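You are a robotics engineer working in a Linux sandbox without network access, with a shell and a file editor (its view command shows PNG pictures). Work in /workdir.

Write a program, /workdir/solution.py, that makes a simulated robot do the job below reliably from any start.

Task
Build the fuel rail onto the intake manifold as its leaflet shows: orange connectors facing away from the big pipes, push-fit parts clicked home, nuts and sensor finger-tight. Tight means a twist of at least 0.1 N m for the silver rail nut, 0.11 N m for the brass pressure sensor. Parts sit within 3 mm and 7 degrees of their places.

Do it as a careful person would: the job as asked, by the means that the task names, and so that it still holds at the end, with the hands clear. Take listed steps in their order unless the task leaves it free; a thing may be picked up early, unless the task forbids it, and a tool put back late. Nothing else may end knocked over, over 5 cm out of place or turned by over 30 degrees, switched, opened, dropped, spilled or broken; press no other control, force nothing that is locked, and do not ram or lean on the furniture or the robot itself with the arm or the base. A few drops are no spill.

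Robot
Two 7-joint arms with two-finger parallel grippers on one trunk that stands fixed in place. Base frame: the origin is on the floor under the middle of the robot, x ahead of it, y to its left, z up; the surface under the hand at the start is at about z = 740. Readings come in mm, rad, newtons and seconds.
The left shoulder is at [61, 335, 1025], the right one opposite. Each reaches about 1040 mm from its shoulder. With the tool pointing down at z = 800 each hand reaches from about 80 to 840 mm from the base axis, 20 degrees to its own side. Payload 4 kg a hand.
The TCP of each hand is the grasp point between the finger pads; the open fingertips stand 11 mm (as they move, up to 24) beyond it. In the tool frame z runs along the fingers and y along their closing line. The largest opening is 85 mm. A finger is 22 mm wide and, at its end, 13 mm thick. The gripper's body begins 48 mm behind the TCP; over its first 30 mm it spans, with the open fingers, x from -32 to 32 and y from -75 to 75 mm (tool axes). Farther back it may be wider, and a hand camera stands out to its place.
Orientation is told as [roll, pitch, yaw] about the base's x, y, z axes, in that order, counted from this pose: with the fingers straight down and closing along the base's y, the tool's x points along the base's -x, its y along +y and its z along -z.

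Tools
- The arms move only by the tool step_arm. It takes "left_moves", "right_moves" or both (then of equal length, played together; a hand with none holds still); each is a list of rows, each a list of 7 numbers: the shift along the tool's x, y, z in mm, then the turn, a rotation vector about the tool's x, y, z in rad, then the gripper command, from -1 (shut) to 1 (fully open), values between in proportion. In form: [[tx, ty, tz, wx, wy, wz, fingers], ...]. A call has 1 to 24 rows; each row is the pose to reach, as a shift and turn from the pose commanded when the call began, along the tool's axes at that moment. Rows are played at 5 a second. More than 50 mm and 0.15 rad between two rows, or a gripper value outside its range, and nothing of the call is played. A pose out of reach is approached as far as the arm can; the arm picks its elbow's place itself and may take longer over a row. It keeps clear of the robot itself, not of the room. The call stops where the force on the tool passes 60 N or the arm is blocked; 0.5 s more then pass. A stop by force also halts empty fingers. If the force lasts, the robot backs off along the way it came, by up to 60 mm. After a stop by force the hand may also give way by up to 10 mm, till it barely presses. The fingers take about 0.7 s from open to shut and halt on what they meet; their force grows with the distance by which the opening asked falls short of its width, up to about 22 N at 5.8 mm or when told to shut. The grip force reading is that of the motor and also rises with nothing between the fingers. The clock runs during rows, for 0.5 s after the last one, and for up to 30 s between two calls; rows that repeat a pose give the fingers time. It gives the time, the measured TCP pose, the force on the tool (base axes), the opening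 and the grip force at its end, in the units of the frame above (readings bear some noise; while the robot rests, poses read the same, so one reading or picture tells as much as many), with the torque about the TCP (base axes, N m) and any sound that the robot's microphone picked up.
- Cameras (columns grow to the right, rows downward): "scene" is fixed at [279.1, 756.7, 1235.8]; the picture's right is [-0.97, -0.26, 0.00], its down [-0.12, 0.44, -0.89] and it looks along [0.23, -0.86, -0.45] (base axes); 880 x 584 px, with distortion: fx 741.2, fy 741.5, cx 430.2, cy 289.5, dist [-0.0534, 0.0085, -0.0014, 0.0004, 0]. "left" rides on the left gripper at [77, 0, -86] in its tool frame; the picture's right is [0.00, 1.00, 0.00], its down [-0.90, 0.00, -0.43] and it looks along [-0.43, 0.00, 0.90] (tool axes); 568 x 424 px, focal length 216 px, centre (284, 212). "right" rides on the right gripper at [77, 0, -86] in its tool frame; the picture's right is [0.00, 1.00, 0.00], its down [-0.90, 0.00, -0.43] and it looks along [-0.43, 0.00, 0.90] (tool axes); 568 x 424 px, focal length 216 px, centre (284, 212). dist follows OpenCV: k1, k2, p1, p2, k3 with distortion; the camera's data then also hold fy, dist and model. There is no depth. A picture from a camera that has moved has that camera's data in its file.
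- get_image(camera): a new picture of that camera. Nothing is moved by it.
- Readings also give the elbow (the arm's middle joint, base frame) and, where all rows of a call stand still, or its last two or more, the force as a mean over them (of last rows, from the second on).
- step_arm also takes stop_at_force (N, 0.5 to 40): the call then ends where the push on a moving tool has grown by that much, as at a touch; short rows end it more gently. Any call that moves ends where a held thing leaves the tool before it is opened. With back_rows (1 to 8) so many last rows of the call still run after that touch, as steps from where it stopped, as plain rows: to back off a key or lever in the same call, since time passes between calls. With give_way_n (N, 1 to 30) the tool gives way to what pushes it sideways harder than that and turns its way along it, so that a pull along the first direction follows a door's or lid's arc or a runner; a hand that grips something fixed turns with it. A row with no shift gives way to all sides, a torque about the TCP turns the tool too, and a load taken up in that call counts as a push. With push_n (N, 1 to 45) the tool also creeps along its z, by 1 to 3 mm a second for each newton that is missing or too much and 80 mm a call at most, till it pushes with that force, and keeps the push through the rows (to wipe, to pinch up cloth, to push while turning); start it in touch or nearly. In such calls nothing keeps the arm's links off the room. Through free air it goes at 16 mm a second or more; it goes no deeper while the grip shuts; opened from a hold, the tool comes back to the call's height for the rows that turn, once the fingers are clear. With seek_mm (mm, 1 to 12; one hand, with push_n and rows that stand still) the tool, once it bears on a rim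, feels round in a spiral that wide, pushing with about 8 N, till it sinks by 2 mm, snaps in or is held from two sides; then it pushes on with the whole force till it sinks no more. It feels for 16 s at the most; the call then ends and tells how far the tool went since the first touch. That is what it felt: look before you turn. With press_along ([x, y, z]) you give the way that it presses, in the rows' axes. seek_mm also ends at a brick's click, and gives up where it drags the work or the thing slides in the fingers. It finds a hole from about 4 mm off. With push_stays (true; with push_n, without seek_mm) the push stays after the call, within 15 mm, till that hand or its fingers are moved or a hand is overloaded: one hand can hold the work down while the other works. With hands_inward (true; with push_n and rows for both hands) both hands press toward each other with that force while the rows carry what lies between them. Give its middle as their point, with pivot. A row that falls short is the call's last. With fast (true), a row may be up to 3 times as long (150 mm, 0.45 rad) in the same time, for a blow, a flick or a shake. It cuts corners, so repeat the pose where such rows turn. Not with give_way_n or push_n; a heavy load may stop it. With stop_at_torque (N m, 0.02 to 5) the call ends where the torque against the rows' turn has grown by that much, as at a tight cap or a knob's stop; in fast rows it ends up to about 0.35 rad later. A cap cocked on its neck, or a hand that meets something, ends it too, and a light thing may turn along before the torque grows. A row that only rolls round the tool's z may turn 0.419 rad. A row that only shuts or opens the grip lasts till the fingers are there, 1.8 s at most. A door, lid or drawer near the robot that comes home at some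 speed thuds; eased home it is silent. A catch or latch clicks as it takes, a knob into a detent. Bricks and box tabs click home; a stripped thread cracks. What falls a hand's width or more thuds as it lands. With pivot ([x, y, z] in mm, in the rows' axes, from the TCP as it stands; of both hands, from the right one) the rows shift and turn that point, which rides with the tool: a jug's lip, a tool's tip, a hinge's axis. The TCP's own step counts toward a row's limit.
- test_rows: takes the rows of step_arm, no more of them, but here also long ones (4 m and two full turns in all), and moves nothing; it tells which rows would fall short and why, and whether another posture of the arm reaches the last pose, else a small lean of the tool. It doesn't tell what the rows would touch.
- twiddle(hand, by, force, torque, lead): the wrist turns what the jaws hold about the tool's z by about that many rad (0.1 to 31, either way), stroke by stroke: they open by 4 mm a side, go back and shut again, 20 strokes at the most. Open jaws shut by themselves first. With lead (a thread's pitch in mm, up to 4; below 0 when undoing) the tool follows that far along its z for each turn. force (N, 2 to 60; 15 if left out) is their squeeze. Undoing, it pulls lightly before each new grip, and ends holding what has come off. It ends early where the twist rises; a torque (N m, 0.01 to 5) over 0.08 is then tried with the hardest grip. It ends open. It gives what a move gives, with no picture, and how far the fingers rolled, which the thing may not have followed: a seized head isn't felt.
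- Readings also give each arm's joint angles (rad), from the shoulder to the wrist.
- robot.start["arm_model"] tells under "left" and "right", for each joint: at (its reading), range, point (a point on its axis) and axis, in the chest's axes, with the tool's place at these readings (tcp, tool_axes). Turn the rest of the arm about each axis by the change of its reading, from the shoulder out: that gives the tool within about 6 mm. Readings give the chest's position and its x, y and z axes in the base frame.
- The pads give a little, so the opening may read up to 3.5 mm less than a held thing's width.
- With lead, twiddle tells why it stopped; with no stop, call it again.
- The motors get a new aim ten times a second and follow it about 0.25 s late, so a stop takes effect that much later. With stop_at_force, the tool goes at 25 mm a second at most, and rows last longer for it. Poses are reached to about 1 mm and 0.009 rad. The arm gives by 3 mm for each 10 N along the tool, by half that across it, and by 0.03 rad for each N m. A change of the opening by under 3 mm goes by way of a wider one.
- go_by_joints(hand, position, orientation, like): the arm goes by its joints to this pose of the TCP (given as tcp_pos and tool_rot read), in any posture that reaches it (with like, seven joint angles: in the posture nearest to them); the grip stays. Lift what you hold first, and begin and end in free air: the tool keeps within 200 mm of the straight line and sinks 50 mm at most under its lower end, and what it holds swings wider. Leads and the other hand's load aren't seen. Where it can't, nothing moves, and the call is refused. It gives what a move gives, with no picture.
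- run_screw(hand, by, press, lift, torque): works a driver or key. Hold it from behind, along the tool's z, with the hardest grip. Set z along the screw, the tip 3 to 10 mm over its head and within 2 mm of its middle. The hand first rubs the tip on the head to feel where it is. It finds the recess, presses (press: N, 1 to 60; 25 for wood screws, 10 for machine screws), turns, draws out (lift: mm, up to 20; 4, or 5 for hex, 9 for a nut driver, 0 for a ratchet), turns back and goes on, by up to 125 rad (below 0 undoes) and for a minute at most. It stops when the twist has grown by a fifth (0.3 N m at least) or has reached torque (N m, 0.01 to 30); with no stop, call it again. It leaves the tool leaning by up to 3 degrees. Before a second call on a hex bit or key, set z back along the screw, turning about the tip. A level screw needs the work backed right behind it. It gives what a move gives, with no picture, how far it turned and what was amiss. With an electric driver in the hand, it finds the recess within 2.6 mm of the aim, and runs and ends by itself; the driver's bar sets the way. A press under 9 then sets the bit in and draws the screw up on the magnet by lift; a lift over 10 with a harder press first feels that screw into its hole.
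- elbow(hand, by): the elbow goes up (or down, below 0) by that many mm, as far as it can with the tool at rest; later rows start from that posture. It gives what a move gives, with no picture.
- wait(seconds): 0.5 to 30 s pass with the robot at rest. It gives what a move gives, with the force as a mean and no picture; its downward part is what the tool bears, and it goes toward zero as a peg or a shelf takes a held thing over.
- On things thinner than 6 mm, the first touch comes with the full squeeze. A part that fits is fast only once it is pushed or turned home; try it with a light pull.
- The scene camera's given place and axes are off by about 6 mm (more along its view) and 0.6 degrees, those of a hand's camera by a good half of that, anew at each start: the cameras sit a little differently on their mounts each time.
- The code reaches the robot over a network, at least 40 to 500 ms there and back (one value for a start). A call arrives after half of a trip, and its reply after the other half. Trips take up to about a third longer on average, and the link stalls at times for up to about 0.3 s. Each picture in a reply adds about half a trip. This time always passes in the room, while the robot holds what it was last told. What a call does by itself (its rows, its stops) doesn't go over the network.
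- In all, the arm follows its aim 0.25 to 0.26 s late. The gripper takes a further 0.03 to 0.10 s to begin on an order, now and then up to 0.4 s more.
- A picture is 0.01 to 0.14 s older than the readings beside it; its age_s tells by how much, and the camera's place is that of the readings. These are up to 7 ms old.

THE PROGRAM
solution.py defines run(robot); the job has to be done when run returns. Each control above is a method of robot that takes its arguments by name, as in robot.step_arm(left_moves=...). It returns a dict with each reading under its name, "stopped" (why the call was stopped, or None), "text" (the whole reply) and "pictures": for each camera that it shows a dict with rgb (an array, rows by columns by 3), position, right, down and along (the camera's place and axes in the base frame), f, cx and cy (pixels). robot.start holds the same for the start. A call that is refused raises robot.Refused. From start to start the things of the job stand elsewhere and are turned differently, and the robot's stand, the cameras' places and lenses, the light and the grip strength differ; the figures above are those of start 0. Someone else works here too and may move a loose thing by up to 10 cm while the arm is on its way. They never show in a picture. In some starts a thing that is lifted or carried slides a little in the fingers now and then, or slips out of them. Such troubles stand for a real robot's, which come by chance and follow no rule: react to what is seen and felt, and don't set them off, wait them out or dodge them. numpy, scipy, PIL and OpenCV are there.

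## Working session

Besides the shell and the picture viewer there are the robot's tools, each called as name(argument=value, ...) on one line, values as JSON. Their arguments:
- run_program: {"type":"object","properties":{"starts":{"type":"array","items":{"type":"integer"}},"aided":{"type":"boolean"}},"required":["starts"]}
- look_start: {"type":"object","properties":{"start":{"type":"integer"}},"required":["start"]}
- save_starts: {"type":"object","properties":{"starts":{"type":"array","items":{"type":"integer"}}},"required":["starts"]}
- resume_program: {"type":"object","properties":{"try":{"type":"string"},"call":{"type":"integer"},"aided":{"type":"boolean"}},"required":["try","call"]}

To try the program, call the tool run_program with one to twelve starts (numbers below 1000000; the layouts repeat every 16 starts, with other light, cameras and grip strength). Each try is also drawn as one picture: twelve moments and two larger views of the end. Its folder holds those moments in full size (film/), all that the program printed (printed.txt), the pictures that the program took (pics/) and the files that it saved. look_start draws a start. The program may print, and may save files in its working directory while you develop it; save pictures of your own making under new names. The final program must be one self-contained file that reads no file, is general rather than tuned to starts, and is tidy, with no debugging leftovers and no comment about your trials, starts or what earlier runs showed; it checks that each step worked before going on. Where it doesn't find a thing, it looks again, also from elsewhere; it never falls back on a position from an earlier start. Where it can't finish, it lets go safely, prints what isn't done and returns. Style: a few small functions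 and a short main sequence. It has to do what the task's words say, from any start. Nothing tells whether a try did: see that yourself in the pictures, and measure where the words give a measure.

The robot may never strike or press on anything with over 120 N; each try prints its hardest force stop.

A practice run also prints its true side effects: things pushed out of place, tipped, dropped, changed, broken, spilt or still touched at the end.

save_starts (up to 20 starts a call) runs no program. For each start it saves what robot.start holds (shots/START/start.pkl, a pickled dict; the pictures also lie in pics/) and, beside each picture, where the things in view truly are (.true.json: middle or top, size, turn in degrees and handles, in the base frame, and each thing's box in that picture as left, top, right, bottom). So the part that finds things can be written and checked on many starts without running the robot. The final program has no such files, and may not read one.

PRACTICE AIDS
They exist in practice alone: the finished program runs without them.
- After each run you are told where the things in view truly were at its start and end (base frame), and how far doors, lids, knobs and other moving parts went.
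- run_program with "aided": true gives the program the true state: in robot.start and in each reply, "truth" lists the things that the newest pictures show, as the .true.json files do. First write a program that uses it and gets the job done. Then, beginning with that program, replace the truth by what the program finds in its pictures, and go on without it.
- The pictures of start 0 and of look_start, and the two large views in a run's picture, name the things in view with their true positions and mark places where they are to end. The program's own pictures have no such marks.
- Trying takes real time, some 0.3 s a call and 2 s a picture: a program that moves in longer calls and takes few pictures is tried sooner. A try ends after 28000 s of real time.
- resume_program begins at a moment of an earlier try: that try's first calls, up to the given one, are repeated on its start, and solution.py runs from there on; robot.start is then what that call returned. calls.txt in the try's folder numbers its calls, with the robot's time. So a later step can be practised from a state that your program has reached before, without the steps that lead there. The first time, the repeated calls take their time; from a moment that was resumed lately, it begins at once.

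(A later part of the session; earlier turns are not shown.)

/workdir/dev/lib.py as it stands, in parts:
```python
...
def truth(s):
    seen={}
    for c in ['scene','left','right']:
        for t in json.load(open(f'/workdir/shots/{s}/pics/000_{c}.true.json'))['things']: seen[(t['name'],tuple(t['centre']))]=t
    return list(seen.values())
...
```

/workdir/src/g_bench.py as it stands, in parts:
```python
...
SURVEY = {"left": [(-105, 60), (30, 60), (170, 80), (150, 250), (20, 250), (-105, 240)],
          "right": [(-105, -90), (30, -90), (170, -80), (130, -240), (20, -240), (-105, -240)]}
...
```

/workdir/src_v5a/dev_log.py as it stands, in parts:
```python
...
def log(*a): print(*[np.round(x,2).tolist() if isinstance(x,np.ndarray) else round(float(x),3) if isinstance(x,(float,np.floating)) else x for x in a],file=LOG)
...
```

```bash
cd /workdir && cp -r src src_v5 && tail -12 mon.txt; sed -n '400,412p' mon.txt; pkill -f 'seq 1 400'; for s in 47 35 37 46; do echo == $s; grep -E "TROUBLE|PRESS|press|pop|snap|CHECK|tight|ASIDE|push" runs/025_start$s/log.txt | cut -c1-200 | sed -E "s/.*('heard[^,}]*).*/   \1/" | tr '\n' ';' | cut -c1-3500; echo; done
```

```text
 2352  3936  0.0 00:00:00 ps -eo pid,rss,pcpu,time,cmd --sort=-rss
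 2354  3364  0.0 00:00:00 cut -c1-120
17:14:49
Mem:            3987         348        2846          13        1024        3639
  PID   RSS %CPU     TIME CMD
    1 29128  0.4 00:00:17 /process_api --firecracker-init --addr 0.0.0.0:2024 --max-ws-buffer-size 32768 --block-local-c
 1264  4792  0.0 00:00:00 bash /dev/fd/3
 1716  4300  0.0 00:00:00 bash -c for i in $(seq 1 400); do date +%T; free -m | sed -n 2p; ps -eo pid,rss,pcpu,time,cmd 
 2399  3980  0.0 00:00:00 ps -eo pid,rss,pcpu,time,cmd --sort=-rss
 2401  3352  0.0 00:00:00 cut -c1-120
 1263  1036  0.0 00:00:00 line_io_tools/binary_backend --uid 1000 --gid 1000 --startup-timeout 60 --env {"AWS_CA_BUNDLE"
16:56:48
Mem:            3987        1130        2817          13         266        2856
  PID   RSS %CPU     TIME CMD
16:57:18
Mem:            3987        1130        2834          13         249        2857
== 47
CHECK spacer 1 [-0.0 0.1 0.1] tilt 0.6 yaw 0.0 0.673 0;CHECK spacer 1 [0.2 0.0 0.7] tilt 0.6 yaw 0.1 0.539 0;ASIDE injector;CHECK grommet 1 [0.1 0.0 0.7] tilt 0.5 yaw -0.0 0.703 0;CHECK grommet 1 [-0.3 0.1 0.1] tilt 0.9 yaw 0.0 0.598 0;CHECK grommet 1 [0.0 0.0 0.2] tilt 0.2 yaw -0.0 0.457 0;CHECK grommet 1 [-0.1 -0.0 1.2] tilt 0.6 yaw 0.0 0.588 0;  #216 r 473.6 [528.0 -172.8 823.7] h0.05  w 17.2 F [0.5, -1.2, -1.4] Mz -0.02 {'stopped': "stopped in row 17 (right hand): the force on the tool changed by as much as was asked; the commanded pose no;CHECK injector 1 [0.1 -0.3 0.3] tilt 0.0 yaw -1.5 0.596 -1;  #276 l 595.4 [516.8 18.9 824.1] h-3.10  w 16.9 F [0.6, 0.0, -0.2] Mz -0.03 {'stopped': "stopped in row 6 (left hand): the force on the tool changed by as much as was asked; the commanded pose now li;  push 1.295;CHECK injector 1 [0.0 -0.1 0.4] tilt 0.3 yaw -1.4 0.415 -1;TROUBLE no injector lies where one was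 seen;  push 1.641;  #352 l 742.0 [512.9 114.5 823.7] h-3.10  w 16.8 F [-3.7, 1.6, 1.7] Mz 0.0 {'stopped': "stopped in row 6 (left hand): the force on the tool changed by as much as was asked; the commanded pose now lie;  push 1.641;CHECK injector 1 [-0.2 -0.3 0.1] tilt 0.5 yaw 0.2 0.38 -1;  #391 l 822.0 [522.0 -77.0 822.3] h-3.10  w 17.1 F [0.6, -0.6, -1.9] Mz -0.05 {'stopped': "stopped in row 4 (left hand): the force on the tool changed by as much as was asked; the commanded pose now ;  push 0.509;CHECK injector 1 [0.1 -0.1 -0.2] tilt 0.4 yaw 0.6 0.396 -1;CHECK rail 1 [-0.3 -0.4 -1.1] tilt 0.6 yaw -0.1 0.62 0;  tight at 1.197;CHECK nut 1 [-0.1 -0.1 -1.1] tilt 0.8 yaw 0.0 0.413 0;  tight at 2.547;CHECK nut 1 [-0.1 0.1 -0.7] tilt 0.3 yaw 0.0 0.401 0;  #511 l 1378.2 [518.4 11.2 892.5] h-0.53  w 33.7 F [-1.3, 0.0, -2.6] Mz 0.02 {'stopped': "stopped in row 8 (left hand): the force on the tool changed by as much as was asked; the commanded pose now l;CHECK damper 1 [-0.2 -0.1 1.1] tilt 0.7 yaw 0.0 0.628 -1;  tight at 1.382;CHECK sensor 1 [0.2 -0.6 -1.0] tilt 1.8 yaw -0.0 0.573 0;  #558 r 1568.0 [520.4 -182.2 890.2] h0.24  w 15.4 F [-0.5, -0.9, -1.2] Mz 0.01 {'stopped': "stopped in row 6 (right hand): the force on the tool changed by as much as was asked; the commanded pose no;  push 0.313;CHECK cap 1 [-0.1 0.0 0.6] tilt 1.0 yaw 0.0 0.584 -1;  #586 l 1618.8 [513.5 124.5 889.7] h-0.51  w 15.2 F [0.8, 1.5, -0.6] Mz -0.01 {'stopped': "stopped in row 5 (left hand): the force on the tool changed by as much as was asked; the commanded pose now ;  push 0.937;CHECK cap 1 [0.3 -0.4 0.2] tilt 0.8 yaw -0.0 0.715 -1;

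== 35
CHECK spacer 1 [-0.1 0.0 -1.4] tilt 0.4 yaw 0.0 0.508 0;TROUBLE the left hand did not get through: stopped in row 1 (left hand): the held thing left the tool; the commanded pose is now the measured one;CHECK spacer 1 [-0.0 -0.1 -0.9] tilt 0.5 yaw -0.0 0.711 0;CHECK grommet 1 [-0.1 0.1 1.8] tilt 0.6 yaw -0.0 0.653 0;CHECK grommet 1 [-0.0 0.2 0.6] tilt 0.5 yaw -0.0 0.508 0;CHECK grommet 1 [-0.2 0.1 0.3] tilt 0.9 yaw -0.1 0.55 0;CHECK grommet 1 [-0.1 -0.1 0.3] tilt 0.1 yaw 0.0 0.55 0;  #291 l 553.4 [556.3 150.4 823.9] h0.00  w 16.7 F [-1.1, 0.1, -1.2] Mz -0.01 {'stopped': "stopped in row 17 (left hand): the force on the tool changed by as much as was asked; the commanded pose now ;CHECK injector 1 [-0.1 -0.3 0.5] tilt 0.1 yaw -3.1 0.615 -1;  #348 l 656.7 [557.4 246.5 827.5] h-0.00  w 16.8 F [2.5, 0.8, -1.0] Mz -0.02 {'stopped': "stopped in row 16 (left hand): the force on the tool changed by as much as was asked; the commanded pose now ;CHECK injector 1 [-0.1 -0.3 0.2] tilt 0.2 yaw 1.0 0.644 -1;  #385 l 730.9 [556.6 54.5 823.4] h-0.00  w 16.7 F [-2.3, 0.9, 1.4] Mz 0.02 {'stopped': "stopped in row 6 (left hand): the force on the tool changed by as much as was asked; the commanded pose now lie;  push 0.191;CHECK injector 1 [0.1 -0.5 0.5] tilt 0.4 yaw 8.1 0.643 -1;CHECK injector 3 [-0.2 -0.3 0.7] tilt 0.3 yaw 7.3 0.647 -1;TROUBLE the injector is not home;   'heard': 'pop';  #440 r 831.8 [550.6 -41.5 823.5] h0.00 l-0.26,0.00 w 16.6 F [-0.9, -1.4, 0.4] Mz 0.01 {'stopped': "stopped in row 6 (right hand): the force on the tool changed by as much as was asked; the commanded;  push 0.512;CHECK injector 1 [-0.5 -0.7 1.6] tilt 0.9 yaw -3.9 0.456 -1;  #499 l 946.6 [556.2 54.4 823.6] h3.14 l0.02,-0.00 w 17.0 F [0.6, 0.8, 1.1] Mz 0.0 {'stopped': "stopped in row 5 (left hand): the force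 on the tool changed by as much as was asked; the commanded pose;  push 0.746;CHECK injector 1 [-0.1 0.1 -0.0] tilt 0.0 yaw -0.5 0.402 -1;  #521 l 1000.2 [561.1 105.8 855.1] h-1.59 l0.32,-0.06 w 18.6 F [-1.5, -0.5, -3.1] Mz 0.16 {'stopped': "stopped in row 7 (left hand): the force on the tool changed by as much as was asked; the command;CHECK rail 1 [-0.0 0.2 -1.4] tilt 0.2 yaw -0.2 0.62 1;PRESS injector [555.7 150.1 753.7] tilt 0.1 yaw -90.0 3 0.32;  press 6 -0.593 1;PRESS injector [555.7 246.1 753.5] tilt 0.1 yaw -90.0 3 0.402;  #533 l 1025.0 [523.6 246.6 832.8] h0.01 l-0.40,0.00 w 0.0 F [-1.2, 0.6, 1.9] Mz 0.01 {'stopped': "stopped in row 7 (left hand): the force on the tool changed by as much as was asked; the commanded p;  press 6 -0.309 0;  tight at 1.348;CHECK nut 1 [0.1 -0.0 -0.4] tilt 0.6 yaw -0.0 0.409 0;  tight at 1.961;CHECK nut 1 [-0.1 -0.2 -1.1] tilt 0.2 yaw 0.0 0.461 0;  #606 l 1472.2 [557.3 142.5 890.9] h-0.20  w 33.0 F [1.1, 0.2, -2.1] Mz -0.06 {'stopped': "stopped in row 8 (left hand): the force on the tool changed by as much as was asked; the commanded pose now ;CHECK damper 1 [0.0 -0.2 0.7] tilt 0.8 yaw 0.1 0.598 -1;  tight at 1.077;CHECK sensor 1 [-0.2 -0.2 -0.8] tilt 1.0 yaw 0.1 0.612 0;  #658 l 1663.5 [557.5 254.5 889.6] h0.16  w 15.6 F [-0.9, -0.2, -1.6] Mz -0.01 {'stopped': "stopped in row 5 (left hand): the force on the tool changed by as much as was asked; the commanded pose now;  push 1.192;CHECK cap 1 [0.0 0.2 -0.1] tilt 1.9 yaw 0.0 0.691 -1;  #679 r 1699.0 [556.7 -49.2 889.8] h0.33  w 15.5 F [0.6, -0.7, -1.3] Mz 0.01 {'stopped': "stopped in row 6 (right hand): the force on the tool changed by as much as was asked; the commanded pose now ;  pus

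== 37
CHECK spacer 1 [-0.2 0.6 0.2] tilt 0.8 yaw -0.0 0.621 0;CHECK spacer 1 [-0.3 -0.4 -0.1] tilt 1.3 yaw -0.0 0.623 0;CHECK grommet 1 [0.1 -0.1 0.8] tilt 0.4 yaw -0.0 0.575 0;CHECK grommet 1 [0.0 0.2 0.6] tilt 0.3 yaw -0.0 0.581 0;CHECK grommet 1 [-0.1 0.0 0.8] tilt 0.6 yaw 0.0 0.642 0;CHECK grommet 1 [0.0 -0.2 0.6] tilt 0.1 yaw 0.0 0.607 0;TROUBLE the left hand did not get through: stopped in row 1 (left hand): the held thing left the tool; the commanded pose is now the measured one;  #263 l 455.3 [505.9 196.9 824.4] h0.01  w 16.8 F [-1.8, 1.2, 0.9] Mz 0.01 {'stopped': "stopped in row 6 (left hand): the force on the tool changed by as much as was asked; the commanded pose now lie;  push 1.668;CHECK injector 1 [-0.2 -0.4 0.6] tilt 0.2 yaw 1.4 0.625 -1;  #325 l 572.5 [505.4 100.9 823.3] h-3.14  w 17.1 F [2.0, -1.4, 0.8] Mz 0.0 {'stopped': "stopped in row 6 (left hand): the force on the tool changed by as much as was asked; the commanded pose now lie;  push 1.439;CHECK injector 1 [0.5 -0.3 -0.3] tilt 0.6 yaw -1.6 0.337 -1;  #365 l 647.4 [506.6 -91.3 822.5] h0.01  w 16.8 F [-0.3, 1.0, -1.7] Mz 0.03 {'stopped': "stopped in row 17 (left hand): the force on the tool changed by as much as was asked; the commanded pose now l;CHECK injector 1 [0.1 -0.5 0.7] tilt 0.3 yaw 2.1 0.592 -1;  #402 l 715.1 [506.5 4.8 822.5] h-0.00  w 17.0 F [-0.9, 0.0, -2.0] Mz 0.0 {'stopped': "stopped in row 17 (left hand): the force on the tool changed by as much as was asked; the commanded pose now lie;CHECK injector 1 [-0.1 -0.5 0.0] tilt 0.3 yaw -0.0 0.611 -1;CHECK rail 1 [-0.2 0.2 -0.4] tilt 0.3 yaw 0.1 0.65 0;  tight at 2.065;CHECK nut 1 [0.1 -0.1 -0.7] tilt 0.3 yaw 0.1 0.466 0;  tight at 2.175;CHECK nut 1 [0.1 -0.1 -0.8] tilt 0.6 yaw -0.1 0.351 0;  #522 r 1222.1 [506.3 93.1 889.7] h0.66  w 32.9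 F [-0.1, -1.2, 0.8] Mz -0.02 {'stopped': "stopped in row 6 (right hand): the force on the tool changed by as much as was asked; the commanded pose now ;  push 0.385;CHECK damper 1 [-0.0 0.2 0.5] tilt 0.9 yaw -0.1 0.575 -1;  tight at 1.968;CHECK sensor 1 [-0.7 0.4 0.2] tilt 0.6 yaw -0.0 0.473 0;  #567 r 1396.7 [506.8 -97.8 888.7] h0.37  w 15.3 F [-1.8, 2.1, 1.6] Mz -0.01 {'stopped': "stopped in row 4 (right hand): the force on the tool changed by as much as was asked; the commanded pose now ;  push -0.031;CHECK cap 1 [-0.0 -0.1 0.1] tilt 0.7 yaw 0.0 0.628 -1;TROUBLE the fingers did not shut on the cap;  push 2.316;   'heard': 'snap';  push 1.016;CHECK cap 1 [0.1 -0.2 -2.1] tilt 1.0 yaw -4.9 0.672 -1;

== 46
ASIDE nut;CHECK spacer 1 [-0.4 0.0 0.4] tilt 0.8 yaw 0.1 0.637 0;CHECK spacer 1 [0.3 -0.2 -0.9] tilt 0.7 yaw 0.0 0.468 0;CHECK grommet 1 [0.1 0.2 0.7] tilt 0.8 yaw -0.0 0.623 0;CHECK grommet 1 [0.2 -0.0 0.7] tilt 0.7 yaw -0.0 0.581 0;CHECK grommet 1 [0.1 0.1 0.9] tilt 0.3 yaw 0.0 0.642 0;TROUBLE no grommet lies where one was seen;CHECK grommet 1 [0.2 -0.1 1.5] tilt 0.4 yaw 0.0 0.553 0;  #290 r 533.5 [446.0 -183.5 822.4] h3.11  w 16.7 F [0.1, -0.5, -2.2] Mz 0.01 {'stopped': "stopped in row 17 (right hand): the force on the tool changed by as much as was asked; the commanded pose now;CHECK injector 1 [0.7 -0.0 -0.1] tilt 0.6 yaw -0.8 0.338 -1;  #346 r 646.9 [455.2 104.2 823.8] h3.11  w 16.7 F [1.4, -0.3, -1.3] Mz 0.01 {'stopped': "stopped in row 17 (right hand): the force on the tool changed by as much as was asked; the commanded pose now ;CHECK injector 1 [-0.1 -0.4 -0.3] tilt 0.7 yaw -0.7 0.355 -1;  #405 r 759.1 [449.6 -87.6 823.5] h-0.03 l0.02,-0.00 w 16.9 F [-3.7, 0.5, 0.4] Mz 0.04 {'stopped': "stopped in row 6 (right hand): the force on the tool changed by as much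 as was asked; the commanded;  push -0.915;CHECK injector 1 [0.2 -0.2 0.1] tilt 0.3 yaw -1.7 0.545 -1;  #460 r 856.5 [453.2 8.4 823.2] h-0.03  w 16.7 F [-0.1, -0.4, -0.8] Mz -0.01 {'stopped': "stopped in row 7 (right hand): the force on the tool changed by as much as was asked; the commanded pose now ;  push -0.238;CHECK injector 1 [-0.4 -0.4 0.2] tilt 0.5 yaw 0.8 0.627 -1;CHECK rail 1 [0.0 0.3 -0.5] tilt 0.6 yaw -0.2 0.601 0;  tight at 2.047;CHECK nut 1 [0.1 -0.0 -0.8] tilt 0.3 yaw 0.0 0.458 0;  tight at 2.739;CHECK nut 1 [0.1 0.1 -0.4] tilt 0.3 yaw 0.0 0.412 0;  #555 r 1318.4 [453.3 0.2 891.0] h0.66  w 32.9 F [0.6, 0.5, -0.4] Mz 0.01 {'stopped': "stopped in row 6 (right hand): the force on the tool changed by as much as was asked; the commanded pose now lie;  push 0.828;CHECK damper 1 [-0.1 -0.1 0.7] tilt 0.9 yaw -0.1 0.61 -1;  tight at 1.316;CHECK sensor 1 [-0.3 0.2 -0.5] tilt 0.1 yaw 0.0 0.52 0;  #604 l 1516.5 [466.4 117.1 887.6] h0.52 l0.23,0.13 w 14.6 F [1.4, 0.6, -2.5] Mz -0.01 {'stopped': "stopped in row 5 (left hand): the force on the tool changed by as much as was asked; the commanded ;  push 1.392;CHECK cap 1 [0.2 -0.2 1.1] tilt 0.8 yaw 0.1 0.735 -1;  push 2.199;  #626 r 1557.5 [446.1 -191.5 889.7] h0.67  w 15.1 F [0.2, -0.9, -0.8] Mz 0.01 {'stopped': "stopped in row 6 (right hand): the force on the tool changed by as much as was asked; the commanded pose now;  push 0.899;CHECK cap 1 [0.2 -0.0 0.5] tilt 0.8 yaw 0.0 0.656 -1;
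```

View /workdir/runs/025_start47/film.png

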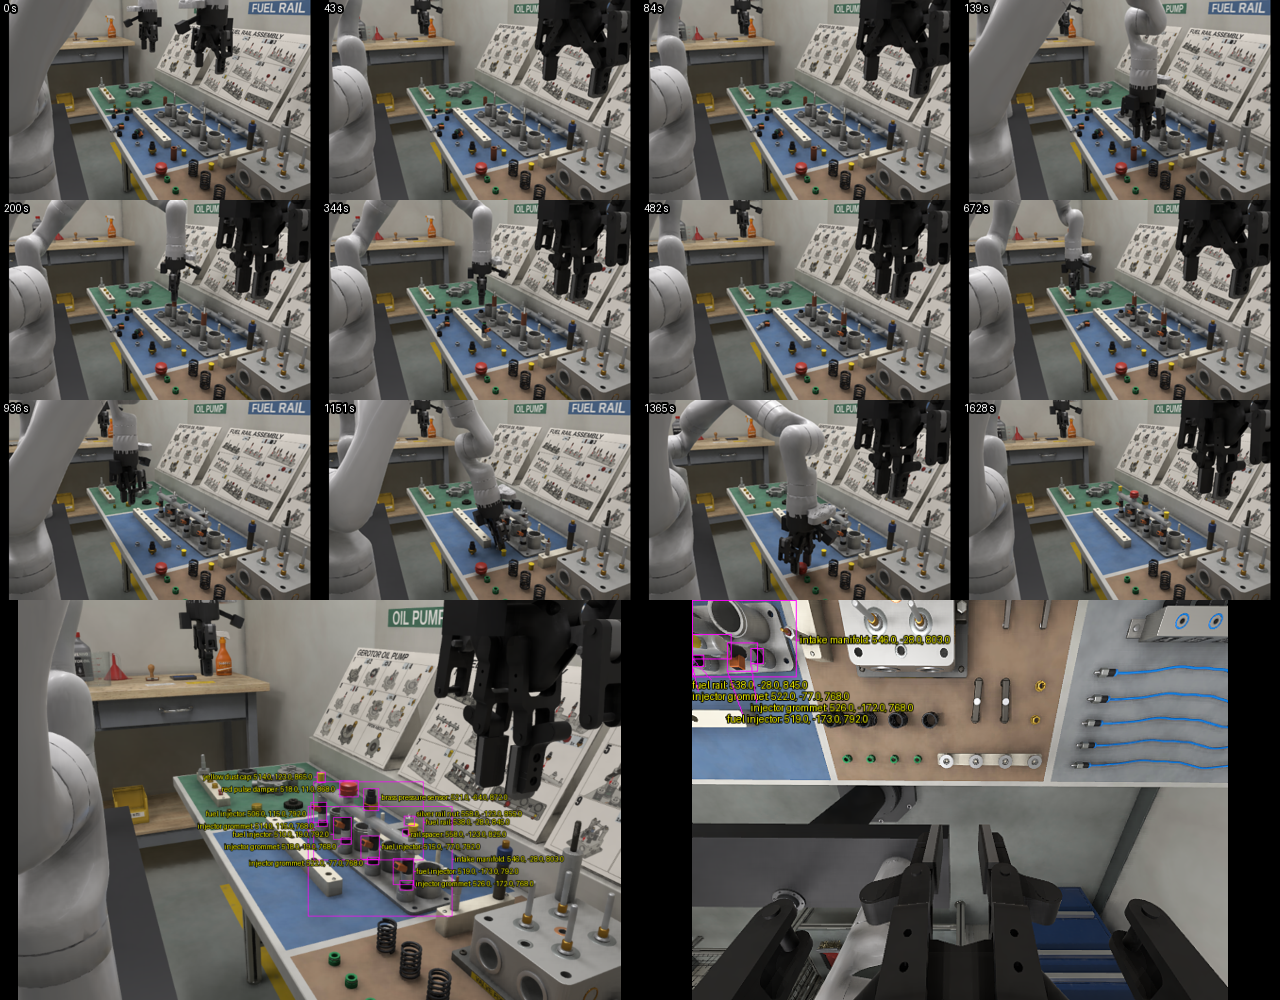

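```bash
cd /workdir && cat > sm.sh <<'EOF'
#!/bin/bash
# sm.sh RUN_startN: the story of a try
sed -E "s/^  (#[0-9]+) .*'heard': '([^']*)'.*/HEARD \1 \2/" runs/$1/log.txt | grep -E "^(TROUBLE|PRESS|  press|HEARD|CHECK|  tight|ASIDE|  push|TAKE|EXAMINE|SURVEY)" | cut -c1-${2:-130}
EOF
chmod +x sm.sh; ./sm.sh 025_start33; grep -A18 SURVEY runs/025_start33/log.txt | grep -E "grommet|SURVEY"; grep -E "found grommet" runs/025_start33/log.txt | tr '\n' ' '
```

```text
SURVEY [456.1 152.6 739.4] tilt 0.0 yaw -90.0 
EXAMINE injector [410.4 164.0 747.7] tilt 89.7 yaw 8.5 -> [409.8 164.3 746.9] tilt 89.0 yaw -3.4 0.7
ASIDE injector
TAKE injector left 76 lean 1.717 1.721 T 0.4 [333.1 169.3 748.8] tilt 90.0 yaw -90.0
EXAMINE spacer [366.1 -56.6 740.2] tilt 0.1 yaw 0.0 -> [366.0 -56.0 739.4] tilt 0.1 yaw -0.2 0.819
TAKE spacer left 18 lean 0.081 0.023 T 0.0 [490.1 248.6 804.3] tilt 0.0 yaw 45.0
CHECK spacer 1 [0.4 0.3 0.0] tilt 0.3 yaw 0.0 0.637 0
EXAMINE spacer [298.5 354.5 740.0] tilt 0.1 yaw 0.0 -> [298.5 353.4 740.1] tilt 0.1 yaw 0.4 0.824
TAKE spacer right 18 lean 14.986 14.961 T 0.0 [489.5 56.6 804.4] tilt 0.1 yaw -60.1
CHECK spacer 1 [0.1 -0.0 -1.1] tilt 0.6 yaw 0.0 0.537 0
EXAMINE grommet [319.4 -12.9 740.2] tilt 0.0 yaw -140.8 -> [313.7 -13.3 747.3] tilt 67.6 yaw 32.8 0.353
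TROUBLE no grommet lies where one was seen
SURVEY [456.0 152.6 739.4] tilt 0.1 yaw -90.0 
EXAMINE grommet [319.3 -12.4 740.0] tilt 0.0 yaw -137.6 -> [319.5 -12.7 742.0] tilt 0.0 yaw -137.6 0.371
TROUBLE no grommet lies where one was seen
SURVEY [456.0 152.6 739.5] tilt 0.1 yaw -90.0 
EXAMINE grommet [317.9 -10.7 740.3] tilt 0.0 yaw -136.1 -> [318.9 -12.7 741.9] tilt 9.3 yaw -90.2 0.287
TROUBLE no grommet lies where one was seen
SURVEY [456.0 152.5 739.4] tilt 0.1 yaw -90.0 
EXAMINE grommet [319.5 -12.2 740.2] tilt 0.0 yaw -137.5 -> [319.5 -12.5 741.9] tilt 0.0 yaw -137.5 0.341
TROUBLE no grommet lies where one was seen
SURVEY [456.0 152.5 739.5] tilt 0.1 yaw -90.0 
EXAMINE grommet [317.9 -10.7 740.2] tilt 0.0 yaw -134.7 -> [318.5 -13.6 742.2] tilt 16.5 yaw -91.7 0.264
TROUBLE no grommet lies where one was seen
SURVEY [455.9 152.6 739.5] tilt 0.1 yaw -90.0 
EXAMINE grommet [319.4 -12.5 740.3] tilt 0.0 yaw -137.2 -> [319.5 -12.6 742.3] tilt 0.0 yaw -137.2 0.353
TROUBLE no grommet lies where one was seen
SURVEY [456.1 152.6 739.4] tilt 0.0 yaw -90.0 
   grommet [296.1 167.5 739.7] tilt 0.0 yaw 22.2 
   grommet [320.4 223.6 739.8] tilt 0.0 yaw 65.5 
   grommet [481.2 -61.1 740.1] tilt 0.0 yaw 170.8 
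   grommet [319.4 -12.9 740.2] tilt 0.0 yaw -140.8 
SURVEY [456.0 152.6 739.4] tilt 0.1 yaw -90.0 
   grommet [481.2 -61.2 740.3] tilt 0.0 yaw 171.4 
   grommet [320.7 223.6 740.0] tilt 0.0 yaw -170.9 
   grommet [296.4 167.5 739.9] tilt 0.0 yaw 131.3 
   grommet [319.3 -12.4 740.0] tilt 0.0 yaw -137.6 
SURVEY [456.0 152.6 739.5] tilt 0.1 yaw -90.0 
   grommet [320.5 223.7 739.9] tilt 0.0 yaw -87.7 
   grommet [296.3 167.5 739.8] tilt 0.0 yaw -0.0 
   grommet [481.2 -61.0 740.1] tilt 0.0 yaw 65.9 
   grommet [317.9 -10.7 740.3] tilt 0.0 yaw -136.1 
SURVEY [456.0 152.5 739.4] tilt 0.1 yaw -90.0 
   grommet [481.1 -61.2 740.3] tilt 0.0 yaw -0.0 
   grommet [320.7 223.6 740.1] tilt 0.0 yaw -0.0 
   grommet [296.4 167.6 739.9] tilt 0.0 yaw -159.1 
   grommet [319.5 -12.2 740.2] tilt 0.0 yaw -137.5 
SURVEY [456.0 152.5 739.5] tilt 0.1 yaw -90.0 
   grommet [320.5 223.7 739.9] tilt 0.0 yaw -91.9 
   grommet [296.3 167.5 739.9] tilt 0.0 yaw -89.8 
   grommet [481.0 -61.0 740.1] tilt 0.0 yaw 66.2 
   grommet [317.9 -10.7 740.2] tilt 0.0 yaw -134.7 
SURVEY [455.9 152.6 739.5] tilt 0.1 yaw -90.0 
   grommet [481.0 -61.2 740.3] tilt 0.0 yaw 165.9 
   grommet [320.8 223.6 739.9] tilt 0.0 yaw 51.2 
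   grommet [296.4 167.6 739.9] tilt 0.0 yaw 128.7 
   grommet [319.4 -12.5 740.3] tilt 0.0 yaw -137.2 
  found grommet 0.881   found grommet 0.878   found grommet 0.858   found grommet 0.461   found grommet 0.908   found grommet 0.887   found grommet 0.887   found grommet 0.487   found grommet 0.908   found grommet 0.899   found grommet 0.788   found grommet 0.471   found grommet 0.901   found grommet 0.9   found grommet 0.892   found grommet 0.498   found grommet 0.907   found grommet 0.907   found grommet 0.759   found grommet 0.419   found grommet 0.904   found grommet 0.878   found grommet 0.877   found grommet 0.505 
```

```bash
cd /workdir && cat src/c_vision.py src/d_parts.py; cat dev/v.py; cat dev/lib.py
```

```text
# ---------------------------------------------------------------- pictures and edges

class View:
    """A hand camera's picture with the place it was taken from."""

    def __init__(self, picture, mount, hand):
        self.told = frame(picture["position"])
        self.told[:3, :3] = np.transpose([picture[key] for key in ("right", "down", "along")])
        self.focal, self.centre = picture["f"], np.array([picture["cx"], picture["cy"]]) - 0.5
        self.rgb, self.hand = picture["rgb"], hand
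        self.toned = 16 * np.sqrt(self.rgb.astype(np.float32))
        self.colours = colour_shares(self.rgb)
        self.remount(mount)
        self.clear = np.zeros(self.rgb.shape[:2], np.uint8)
        self.clear[2:-50, 2:-2] = 1
        for piece in hand[:8]:
            pixels = self.project(corners(piece._replace(half=piece.half + 0.6)))
            cv2.fillConvexPoly(self.clear, cv2.convexHull(pixels.round().astype(np.int32)), 0)

    def remount(self, mount):
        self.pose = self.told @ mount
        self.eye = self.pose[:3, 3]

    def project(self, points):
        local = (points - self.eye.astype(points.dtype)) @ self.pose[:3, :3].astype(points.dtype)
        return local[..., :2] / np.maximum(local[..., 2:], 5) * self.focal + self.centre.astype(points.dtype)


def colour_shares(rgb):
    """For each named colour, a picture of how well each pixel matches it, from 0 to 255."""
    pixels = rgb.astype(np.float32)
    mat = pixels[(pixels[..., 2] > 1.35 * pixels[..., 0]) & (pixels[..., 2] > 1.12 * pixels[..., 1]) & (pixels[..., 2] > 90)]
    if len(mat) > 2000:
        pixels *= np.float32([96, 122, 154] / np.median(mat, 0))
    hue, saturation, value = cv2.split(cv2.cvtColor(pixels, cv2.COLOR_RGB2HSV))
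    value, shares = np.minimum(value, 255), {}
    for name, (h0, h1, s0, s1, v0, v1) in COLOURS.items():
        off = [(abs((hue - (h0 + h1) / 2 + 180) % 360 - 180) - (h1 - h0) / 2) / 6,
               (s0 - saturation) / 0.08, (saturation - s1) / 0.08, (v0 - value) / 25, (value - v1) / 25]
        shares[name] = (255 * np.clip(1 - np.max(off, 0), 0, 1)).astype(np.uint8)
    return shares


def sample(image, pixels):
    """The image's values at a two-dimensional array of pixels; 0 outside it."""
    return cv2.remap(image, pixels.astype(np.float32), None, cv2.INTER_LINEAR)


def match(view, edges, reach):
    """For each model edge point, the picture's edge within reach: pixel, normal and strength."""
    pixel = view.project(edges[:, :3])
    along = view.project(edges[:, :3] + 0.1 * edges[:, 3:]) - pixel
    normal = along[:, ::-1] * [1, -1] / (norm(along, axis=1)[:, None] + 1e-9)
    steps = np.arange(-reach - 1, reach + 1.01, 0.5)
    profile = sample(view.toned, pixel[:, None] + steps[:, None] * normal[:, None])
    slope, steps = norm(profile[:, 2:] - profile[:, :-2], axis=2), steps[2:-2]
    left, middle, right = slope[:, :-2], slope[:, 1:-1], slope[:, 2:]
    peak = middle * (middle >= left) * (middle >= right)
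    best = np.arange(len(pixel)), (np.sqrt(peak) * np.exp(-0.7 * (steps / reach) ** 2)).argmax(1)
    offset = steps[best[1]] + 0.25 * np.clip(((right - left) / (2 * middle - left - right + 1e-6))[best], -1, 1)
    return pixel + offset[:, None] * normal, normal, np.clip((peak[best] - 4) / 20, 0, 1)


def sightings(model, pose, views, reach, others=()):
    """Per view: the model's visible edge points, in its own frame, and their matches."""
    pieces, found = placed(model, pose), []
    for view in views:
        edges = np.vstack([outline(piece, view.eye) for piece in pieces if piece.has_edges])
        edges = edges[sample(view.clear, view.project(edges[None, :, :3]))[0] > 0]
        edges = edges[~hidden(edges[:, :3], view.eye, [*pieces, *others])]
        if len(edges) > 5:
            found.append((view, apply(inv(pose), edges[:, :3]), *match(view, edges, reach)))
    return found


def misses(found, pose):
    """By how many pixels the model at this pose misses each matched edge."""
    return np.concatenate([((view.project(apply(pose, points)) - pixel) * normal).sum(1)
                           for view, points, pixel, normal, _ in found])


def refine(model, pose, views, doubt, about=None, others=(), reaches=(4, 3, 2, 1.5)):
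    """Fits a pose to the pictures' edges; returns it with the share of edges that agree.

    `doubt` is how far it may be off, in shifts along and turns round the axes of the pose `about`."""
    def moved(x):
        return about @ frame(*np.reshape(x * doubt, (2, 3))) @ inv(about) @ pose

    x, about = np.zeros(6), pose if about is None else about
    for reach in reaches:
        found = sightings(model, moved(x), views, reach, others)
        if not found:
            return pose, 0
        strength, miss = np.concatenate([f[-1] for f in found]), misses(found, moved(x))
        slopes = np.transpose([misses(found, moved(x + e)) - miss for e in 1e-3 * np.eye(6)]) / 1e-3
        step = np.zeros(6)
        for _ in range(8):
            weighted = slopes.T * strength / (1 + ((miss + slopes @ step) / (0.3 * reach)) ** 2)
            step = -np.linalg.solve(weighted @ slopes + np.eye(6), weighted @ miss + x)
        x = x + step
    return moved(x), strength @ (abs(miss + slopes @ step) < 0.8) / (len(miss) + 8)


# ---------------------------------------------------------------- things known by their holes

def floor_plan(bench, height):
    """A grid of points over the work top, 1 mm apart, at this height."""
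    x, y = np.mgrid[-170:300, -400:400]
    return np.float32(np.dstack([x, y, np.full(x.shape, height)]) + bench[:3, 3])


def hole_map(views, plan, radius):
    """How much each point of the plan looks like a dark hole in a bright face."""
    total = count = 0
    for view in views:
        pixels = view.project(plan)
        light, seen = np.log(sample(view.toned.mean(2), pixels) + 10), sample(view.clear, pixels)
        for angle in np.arange(12) * pi / 6:
            outer, inner = (cv2.warpAffine(light, np.c_[np.eye(2), r * np.array([np.cos(angle), np.sin(angle)])],
                                           light.shape[::-1]) for r in (radius + 2, radius - 2))
            total = total + np.clip((outer - inner) / 0.15, -1, 1) * seen / 12
        count = count + seen
    return cv2.GaussianBlur(total / np.maximum(count, 1).astype(np.float32), (0, 0), 1)


def peaks(heat, plan, least):
    """The points of the plan where the heat peaks, hottest first."""
    tops = (heat == cv2.dilate(heat, np.ones((9, 9)))) & (heat > least)
    return plan[tops][np.argsort(-heat[tops])].astype(float)


def find_by_holes(groups, views, bench, height, slack=3, yaws=np.arange(-pi, pi, 0.008)):
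    """The level pose that best explains groups of holes, each (height, radius, places); and its score."""
    plan = floor_plan(bench, height)
    heats = [hole_map(views, floor_plan(bench, height + top), radius) for top, radius, _ in groups]
    turns = Rotation.from_euler("z", yaws[:, None]).as_matrix()[:, :2, :2]
    origins = np.vstack([peaks(heat, plan, 0.3)[:40, None, :2] - turns @ place
                         for heat, (_, _, places) in zip(heats, groups) for place in places])
    if not len(origins):
        return bench, 0
    score = np.mean([sample(cv2.dilate(heat, np.ones((slack, slack))) + 0.1 * heat,
                            (origins + turns @ place - plan[0, 0, :2])[..., ::-1])
                     for heat, (_, _, places) in zip(heats, groups) for place in places], 0)
    best = np.unravel_index(score.argmax(), score.shape)
    return frame((*origins[best], plan[0, 0, 2]), (0, 0, yaws[best[1]])), score[best]


def calibrate(views, bench):
    """From views of the rack: the camera's true seat on its mount, the bench's pose, and the share of the
    holes' edges that agree."""
    def settle(x):
        for view in views:
            view.remount(frame(x[:3], x[3:6]))
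        return bench @ frame(x[6:9], (0, 0, x[9]))

    plan, found = floor_plan(bench, RACK_TOP), []
    for view in views:
        spots = peaks(hole_map([view], plan, 5.5), plan, 0.55)
        for hole in np.array([(0, y, RACK_TOP) for y in RACK_HOLES]):
            gaps = norm(apply(bench, hole) - spots, axis=1)
            if gaps.min(initial=99) < 20:
                found.append((view, np.array([hole, hole]), view.project(spots[gaps.argmin()]), np.eye(2), np.ones(2)))
    x, doubt = np.zeros(10), np.array([4, 4, 6, 0.007, 0.007, 0.007, 20, 20, 3, 0.1])
    for scale, reach in ((5, 0), (1.5, 2.5), (0.7, 2), (0.7, 1.5), (0.7, 0)):
        if len(found) < 3:
            return np.eye(4), bench, 0
        strength = np.concatenate([f[-1] for f in found])
        x = least_squares(lambda x: np.r_[strength * scale * np.arctan(misses(found, settle(x)) / scale), x / doubt], x,
                          x_scale=doubt).x
        found = sightings(RACK, settle(x), views, reach) if reach else found
    return frame(x[:3], x[3:6]), settle(x), strength @ (abs(misses(found, settle(x))) < 0.8) / len(strength)
# ---------------------------------------------------------------- finding the small parts

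DICE = np.random.default_rng(0)
DIRECTIONS = Rotation.random(200, DICE).apply([0, 0, 1])
CONNECTOR = np.array([point for point in skin(PARTS["injector"], 1.5) if point[6] == 0])


class Likeness:
    """Tells how well the colours in pictures fit a kind of part at given poses."""

    def __init__(self, kind):
        model, self.groups = PARTS[kind], []
        points, grown = DICE.permutation(skin(model, 1.2)), [piece._replace(half=piece.half + 1.4) for piece in model]
        colours = np.array([model[int(number)].colour for number in points[:, 6]])
        shares = {name: np.mean(colours == name) ** 0.4 for name in sorted(set(colours))}
        for name, share in shares.items():
            share /= sum(shares.values())
            on, normal = np.hsplit(points[colours == name][:int(200 * share), :6], 2)
            around = on + 2.2 * normal
            shown = np.array([(normal @ way).clip(0) * ~hidden(on + 0.1 * normal, 1e4 * way, model) for way in DIRECTIONS])
            beside = np.array([~hidden(around - 200 * way, 1e4 * way, grown) for way in DIRECTIONS])
            shown, beside = (seen / (seen.sum(1, keepdims=True) + 1) for seen in (shown, beside))
            self.groups.append((name, np.float32(np.vstack([on, around]).T), np.float32(np.c_[shown, -0.6 * beside] * share / 255),
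                                share * (1 - shown.sum(1)) / 2))

    def __call__(self, poses, views):
        total = 0
        for view in views:
            seen = np.float32(inv(view.pose) @ poses)
            way = (np.einsum("nij,ni->nj", seen[:, :3, :3], seen[:, :3, 3]) @ DIRECTIONS.T).argmin(1)
            for name, points, weights, unseen in self.groups:
                x, y, z = (seen[:, :3, :3] @ points + seen[:, :3, 3:]).transpose(1, 0, 2)
                pixels = np.stack([x / z * view.focal + float(view.centre[0]), y / z * view.focal + float(view.centre[1])], -1)
                total += (sample(view.colours[name], pixels) * weights[way]).sum(1) + unseen[way]
        return total / len(views)


likeness = cache(Likeness)


def resting(kind, places, level):
    """Poses that touch the level, from rows of: x and y of the first piece, yaw, slant and roll."""
    poses = frames("ZYZ", places[:, 2:])
    poses[:, :2, 3] = places[:, :2] - poses[:, :2, :3] @ MODELS[kind][0].pose[:3, 3]
    poses[:, 2, 3] = level - (poses[:, 2, :3] @ body(kind).T).min(1) + 5 * (kind == "injector") * poses[:, 2, 2] ** 8
    return poses


def search(kind, spot, views, level):
    """Poses near the spot whose colours fit: the best at each slant of rest, and the best that lean on
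    something. Each comes with whether it leans."""
    long, rests = kind == "injector", RESTS[kind]
    starts = np.array([(group, *spot[:2], yaw, slant, roll) for group, slant in enumerate([*rests, 0.6, 1.35, 1.8, 2.4])
                       for yaw in np.arange(0, 2 * pi, 0.4 if long else 0.8) for roll in (0, pi)[:1 + long]])
    group, x = starts[:, 0], starts[:, 1:]
    for size, kept in ((1, 8), (0.8, 5), (0.7, 3), (0.6, 2), (0.5, 2), (0.4, 2), (0.3, 1), (0.25, 1), (0.2, 1), (0.1, 1)):
        steps = DICE.normal(0, size * np.array([5, 5, 0.3, 0.3, 0.5 * long]), (24, *x.shape))
        steps *= DICE.random(steps.shape) < 0.7
        steps[0], steps[:, group < len(rests), 3:] = 0, 0
        fits = likeness(kind)(resting(kind, (x + steps).reshape(-1, 5), level), views).reshape(24, -1)
        x, fits = (x + steps)[fits.argmax(0), np.arange(len(x))], fits.max(0)
        order = np.argsort(-fits)
        keep = [k for g in set(group) for k in order[group[order] == g][:kept] if fits[k] > fits.max() - 0.15 - 0.4 * size]
        x, fits, group = x[keep], fits[keep], group[keep]
        if fits.max() < 0.4 - 0.25 * size:
            return []
    return list(zip(resting(kind, x, level), group >= len(rests)))


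def best_roll(pose, views):
    """An injector's pose, turned round its axis till the connector best covers what is orange."""
    poses, score = pose @ frames("z", np.arange(0, 2 * pi, 0.02)[:, None]), 0
    points, normals = (CONNECTOR[:, k:k + 3] @ poses[:, :3, :3].transpose(0, 2, 1) for k in (0, 3))
    points += pose[:3, 3]
    for view in views:
        pixels, rays = view.project(points), view.eye - points
        areas = (normals * rays).sum(2).clip(0) / norm(rays, axis=2) ** 3 * sample(view.clear, pixels)
        areas[areas > 0] *= ~hidden(points[areas > 0], view.eye, placed(PARTS["injector"][3:6], pose))
        score += (areas * (sample(np.maximum(view.colours["orange"], view.colours["brown"]), pixels) - 127.0)).sum(1)
    return poses[np.argmax(score)]


def polish(kind, pose, views, others, doubt):
    """Refines a part's pose; returns it with how well both its edges and its colours fit."""
    def rolled(pose):
        return best_roll(pose, views) if kind == "injector" and tilt(pose) < 0.5 else pose

    about = frame(middle(kind, pose))
    pose, agreement = refine(PARTS[kind], rolled(pose), views, np.array(doubt), about, others, (2.5, 1.5, 1.5))
    pose = rolled(pose)
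    if kind in ("spacer", "grommet") and pose[2, 2] < 0:
        pose = pose @ frame((0, 0, body(kind)[:, 2].max()), (pi, 0, 0))
    return pose, agreement * likeness(kind)(pose[None], views)[0].clip(0) ** 0.5


def fittest(found):
    """Of pairs of a pose and its fit, the best."""
    return max(found, key=lambda pair: pair[1])


def locate(kind, spot, views, others, level):
    """The best pose for a part of this kind at the spot, and its fit."""
    around = spot + 12 * np.array([(0, 0, 0), (1, 0, 0), (-1, 0, 0), (0, 1, 0), (0, -1, 0)])
    views = [view for view in views if sample(view.clear, view.project(around)[None]).all()]
    views = sorted(views, key=lambda view: norm(view.eye - spot) + 200 * hidden(spot[None], view.eye, others)[0])[:4]
    others = near([spot + share * (view.eye - spot) for view in views for share in (0, 0.2, 0.4)] + [spot], others, 50)
    found = [(frame(spot), 0)]
    plain = [(resting(kind, np.array([(*spot[:2], 0, 0, 0)]), level)[0], False)] * (kind != "injector")
    for pose, leans in plain + search(kind, spot, views, level) if views else []:
        turn = 0.15 if leans or kind == "injector" else 0.003
        pose, fit = polish(kind, pose, views, others, (2, 2, 1 if turn > 0.1 else 0.4, turn, turn, 0.15))
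        points = apply(pose, body(kind)[body(kind)[:, 2] > 25 * (kind == "injector")])
        sunk, covered = -clearance(points, others), hidden(points, spot + (0, 0, 1000), others).mean()
        fit -= 0.06 * leans + 0.04 * (tilt(pose) > 2.5) + 0.05 * max(sunk - 2, 0) + 0.3 * covered
        found.append((pose, fit))
    return fittest(found)


def patches(kind, views, bench):
    """Spots where a telling colour of the part shows in about its size, the clearest first."""
    for colour, radius, height in PATCHES[kind]:
        plan, total, count = floor_plan(bench, height), 0, 1e-20
        for view in views:
            pixels = view.project(plan)
            weight = sample(view.clear, pixels) * (((plan - np.float32(view.eye))[..., :2] ** 2).sum(2) + 4e4) ** -2
            total, count = total + sample(view.colours[colour], pixels) * weight / 255, count + weight
        heat, wide = (cv2.GaussianBlur(total / count, (0, 0), k * radius) for k in (0.7, 1.6))
        if kind == "nut":
            heat += 0.6 * hole_map(views, floor_plan(bench, 11), 4)
        yield from peaks(heat - 0.8 * wide, plan, 0.1 if colour in ("black", "silver") else 0.04)


exec(open('/workdir/dev/lib.py').read())
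# v.py run scale cols n[@half] ... : crops round the fingertips (or @x,y,z,half)
d=glob.glob('/workdir/runs/'+sys.argv[1]+'*')[0]; sc=float(sys.argv[2]); ims=[]
for a in sys.argv[4:]:
    n,_,c=a.partition('@'); v=load(d+'/v%04d.pkl'%int(n)); c=list(map(float,c.split(','))) if c else None
    ims.append(draw(v,[],sc,None if not c else (apply(v.tool,(0,0,35)) if len(c)==1 else c[:3],c[-1])))
sheet(ims,int(sys.argv[3]))
import sys,glob,re,pickle,json,time,os
os.environ['OMP_NUM_THREADS']='1'
SRC=sorted(f for f in glob.glob('/workdir/src/[a-y]_*.py'))
for f in SRC: exec(compile(open(f).read(),f,'exec'))
def log(*a): print(*[np.round(x,2).tolist() if isinstance(x,np.ndarray) else round(float(x),3) if isinstance(x,(float,np.floating)) else x for x in a])
def pstr(T): return '[%.1f %.1f %.1f] tilt %.1f yaw %.1f'%(*T[:3,3],np.degrees(tilt(T)),np.degrees(np.arctan2(T[1,0],T[0,0])))
def load(f,mount=None):
    d=pickle.load(open(f,'rb')); v=View(d['pic'],d['mount'] if mount is None else mount,placed(hand_model(d['w']),d['pose'])); v.name=f[-9:-4]; v.tool=d['pose']; v.side=d['side']; v.w=d['w']; return v
def survey(s):
    d=glob.glob('/workdir/runs/009_start%d'%s)+glob.glob('/workdir/runs/010_start%d'%s); d=d[0]
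    fs=sorted(glob.glob(d+'/v*.pkl')); M={}
    for f in fs:
        p=pickle.load(open(f,'rb')); M[p['side']]=p['mount']
    vs=[load(f,M[pickle.load(open(f,'rb'))['side']]) for f in fs]
    l=[x for x in open(d+'/log.txt') if x.startswith('mount')][-1]
    b=list(map(float,re.findall(r'\[([^\]]*)\] tilt',l)[0].split()))
    return vs,frame(b)
def truth(s):
    seen={}
    for c in ['scene','left','right']:
        for t in json.load(open(f'/workdir/shots/{s}/pics/000_{c}.true.json'))['things']: seen[(t['name'],tuple(t['centre']))]=t
    return list(seen.values())
def draw(v,items,sc=2,box=None):
    im=cv2.resize(np.ascontiguousarray(v.rgb[:,:,::-1]),None,fx=sc,fy=sc,interpolation=cv2.INTER_CUBIC)
    for pieces in items:
        e=np.vstack([outline(p,v.eye) for p in pieces])[:,:3]; e=e[~hidden(e,v.eye,pieces)]
        for u in (v.project(e)+.5)*sc-.5:
            if abs(u).max()<5000: cv2.circle(im,tuple((u*16).round().astype(int)),10,(255,0,255),-1,cv2.LINE_AA,4)
    if box is not None:
        c,r=box; c=(v.project(np.array(c,float))*sc).astype(int); r=int(r*sc)
        im=cv2.getRectSubPix(im,(2*r,2*r),(float(c[0]),float(c[1])))
    cv2.putText(im,getattr(v,'name',''),(3,12),0,0.45,(0,255,255),1)
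    return im
def sheet(ims,cols,name='s'):
    H=max(i.shape[0] for i in ims);W=max(i.shape[1] for i in ims)
    ims=[np.pad(i,((0,H-i.shape[0]),(0,W-i.shape[1]),(0,0))) for i in ims]
    while len(ims)%cols: ims.append(ims[0]*0)
    cv2.imwrite('/workdir/pics/'+name+'.png',np.vstack([np.hstack(ims[i:i+cols]) for i in range(0,len(ims),cols)]))
```

```bash
cd /workdir && grep -B8 "EXAMINE grommet" runs/025_start33/log.txt | grep -E "look|EXAM" | head -16; n=$(grep -B8 "EXAMINE grommet" runs/025_start33/log.txt | grep -E "look" | head -6 | sed -E 's/ *#([0-9]+).*/\1@319,-10,750,28/' | tr '\n' ' '); python3 dev/v.py 025_start33 7 3 $n; python3 - <<'EOF'
exec(open('/workdir/dev/lib.py').read())
for t in truth(1):
    if 'grommet' in t['name'] or 'damper' in t['name']: print(t)
EOF
```

```text
  #119 look r
  #121 look r
  #123 look r
EXAMINE grommet [319.4 -12.9 740.2] tilt 0.0 yaw -140.8 -> [313.7 -13.3 747.3] tilt 67.6 yaw 32.8 0.353
  #154 look l
  #156 look l
  #158 look l
EXAMINE grommet [319.3 -12.4 740.0] tilt 0.0 yaw -137.6 -> [319.5 -12.7 742.0] tilt 0.0 yaw -137.6 0.371
  #187 look r
  #189 look r
  #191 look r
EXAMINE grommet [317.9 -10.7 740.3] tilt 0.0 yaw -136.1 -> [318.9 -12.7 741.9] tilt 9.3 yaw -90.2 0.287
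  #220 look l
  #222 look l
  #224 look l
EXAMINE grommet [319.5 -12.2 740.2] tilt 0.0 yaw -137.5 -> [319.5 -12.5 741.9] tilt 0.0 yaw -137.5 0.341
{'name': 'injector grommet', 'centre': [321.0, 224.0, 747.0], 'size': [18.0, 17.0, 15.0], 'yaw': 59.0, 'tilt': 0, 'foot_top_z': [740.0, 755.0], 'box': [401, 115, 415, 126]}
{'name': 'injector grommet', 'centre': [296.0, 167.0, 747.0], 'size': [18.0, 17.0, 15.0], 'yaw': 128.0, 'tilt': 0, 'foot_top_z': [740.0, 755.0], 'box': [374, 101, 387, 112]}
{'name': 'injector grommet', 'centre': [319.0, -9.0, 751.0], 'size': [18.0, 17.0, 15.0], 'yaw': -169.0, 'tilt': 44, 'foot_top_z': [740.0, 762.0], 'box': [277, 114, 288, 126]}
{'name': 'injector grommet', 'centre': [481.0, -61.0, 747.0], 'size': [18.0, 17.0, 15.0], 'yaw': -80.0, 'tilt': 0, 'foot_top_z': [740.0, 755.0], 'box': [255, 196, 264, 206]}
{'name': 'red pulse damper', 'centre': [317.0, 18.0, 760.0], 'size': [34.0, 34.0, 33.0], 'yaw': -1.0, 'tilt': 135, 'foot_top_z': [734.0, 786.0], 'box': [287, 109, 307, 129]}
```

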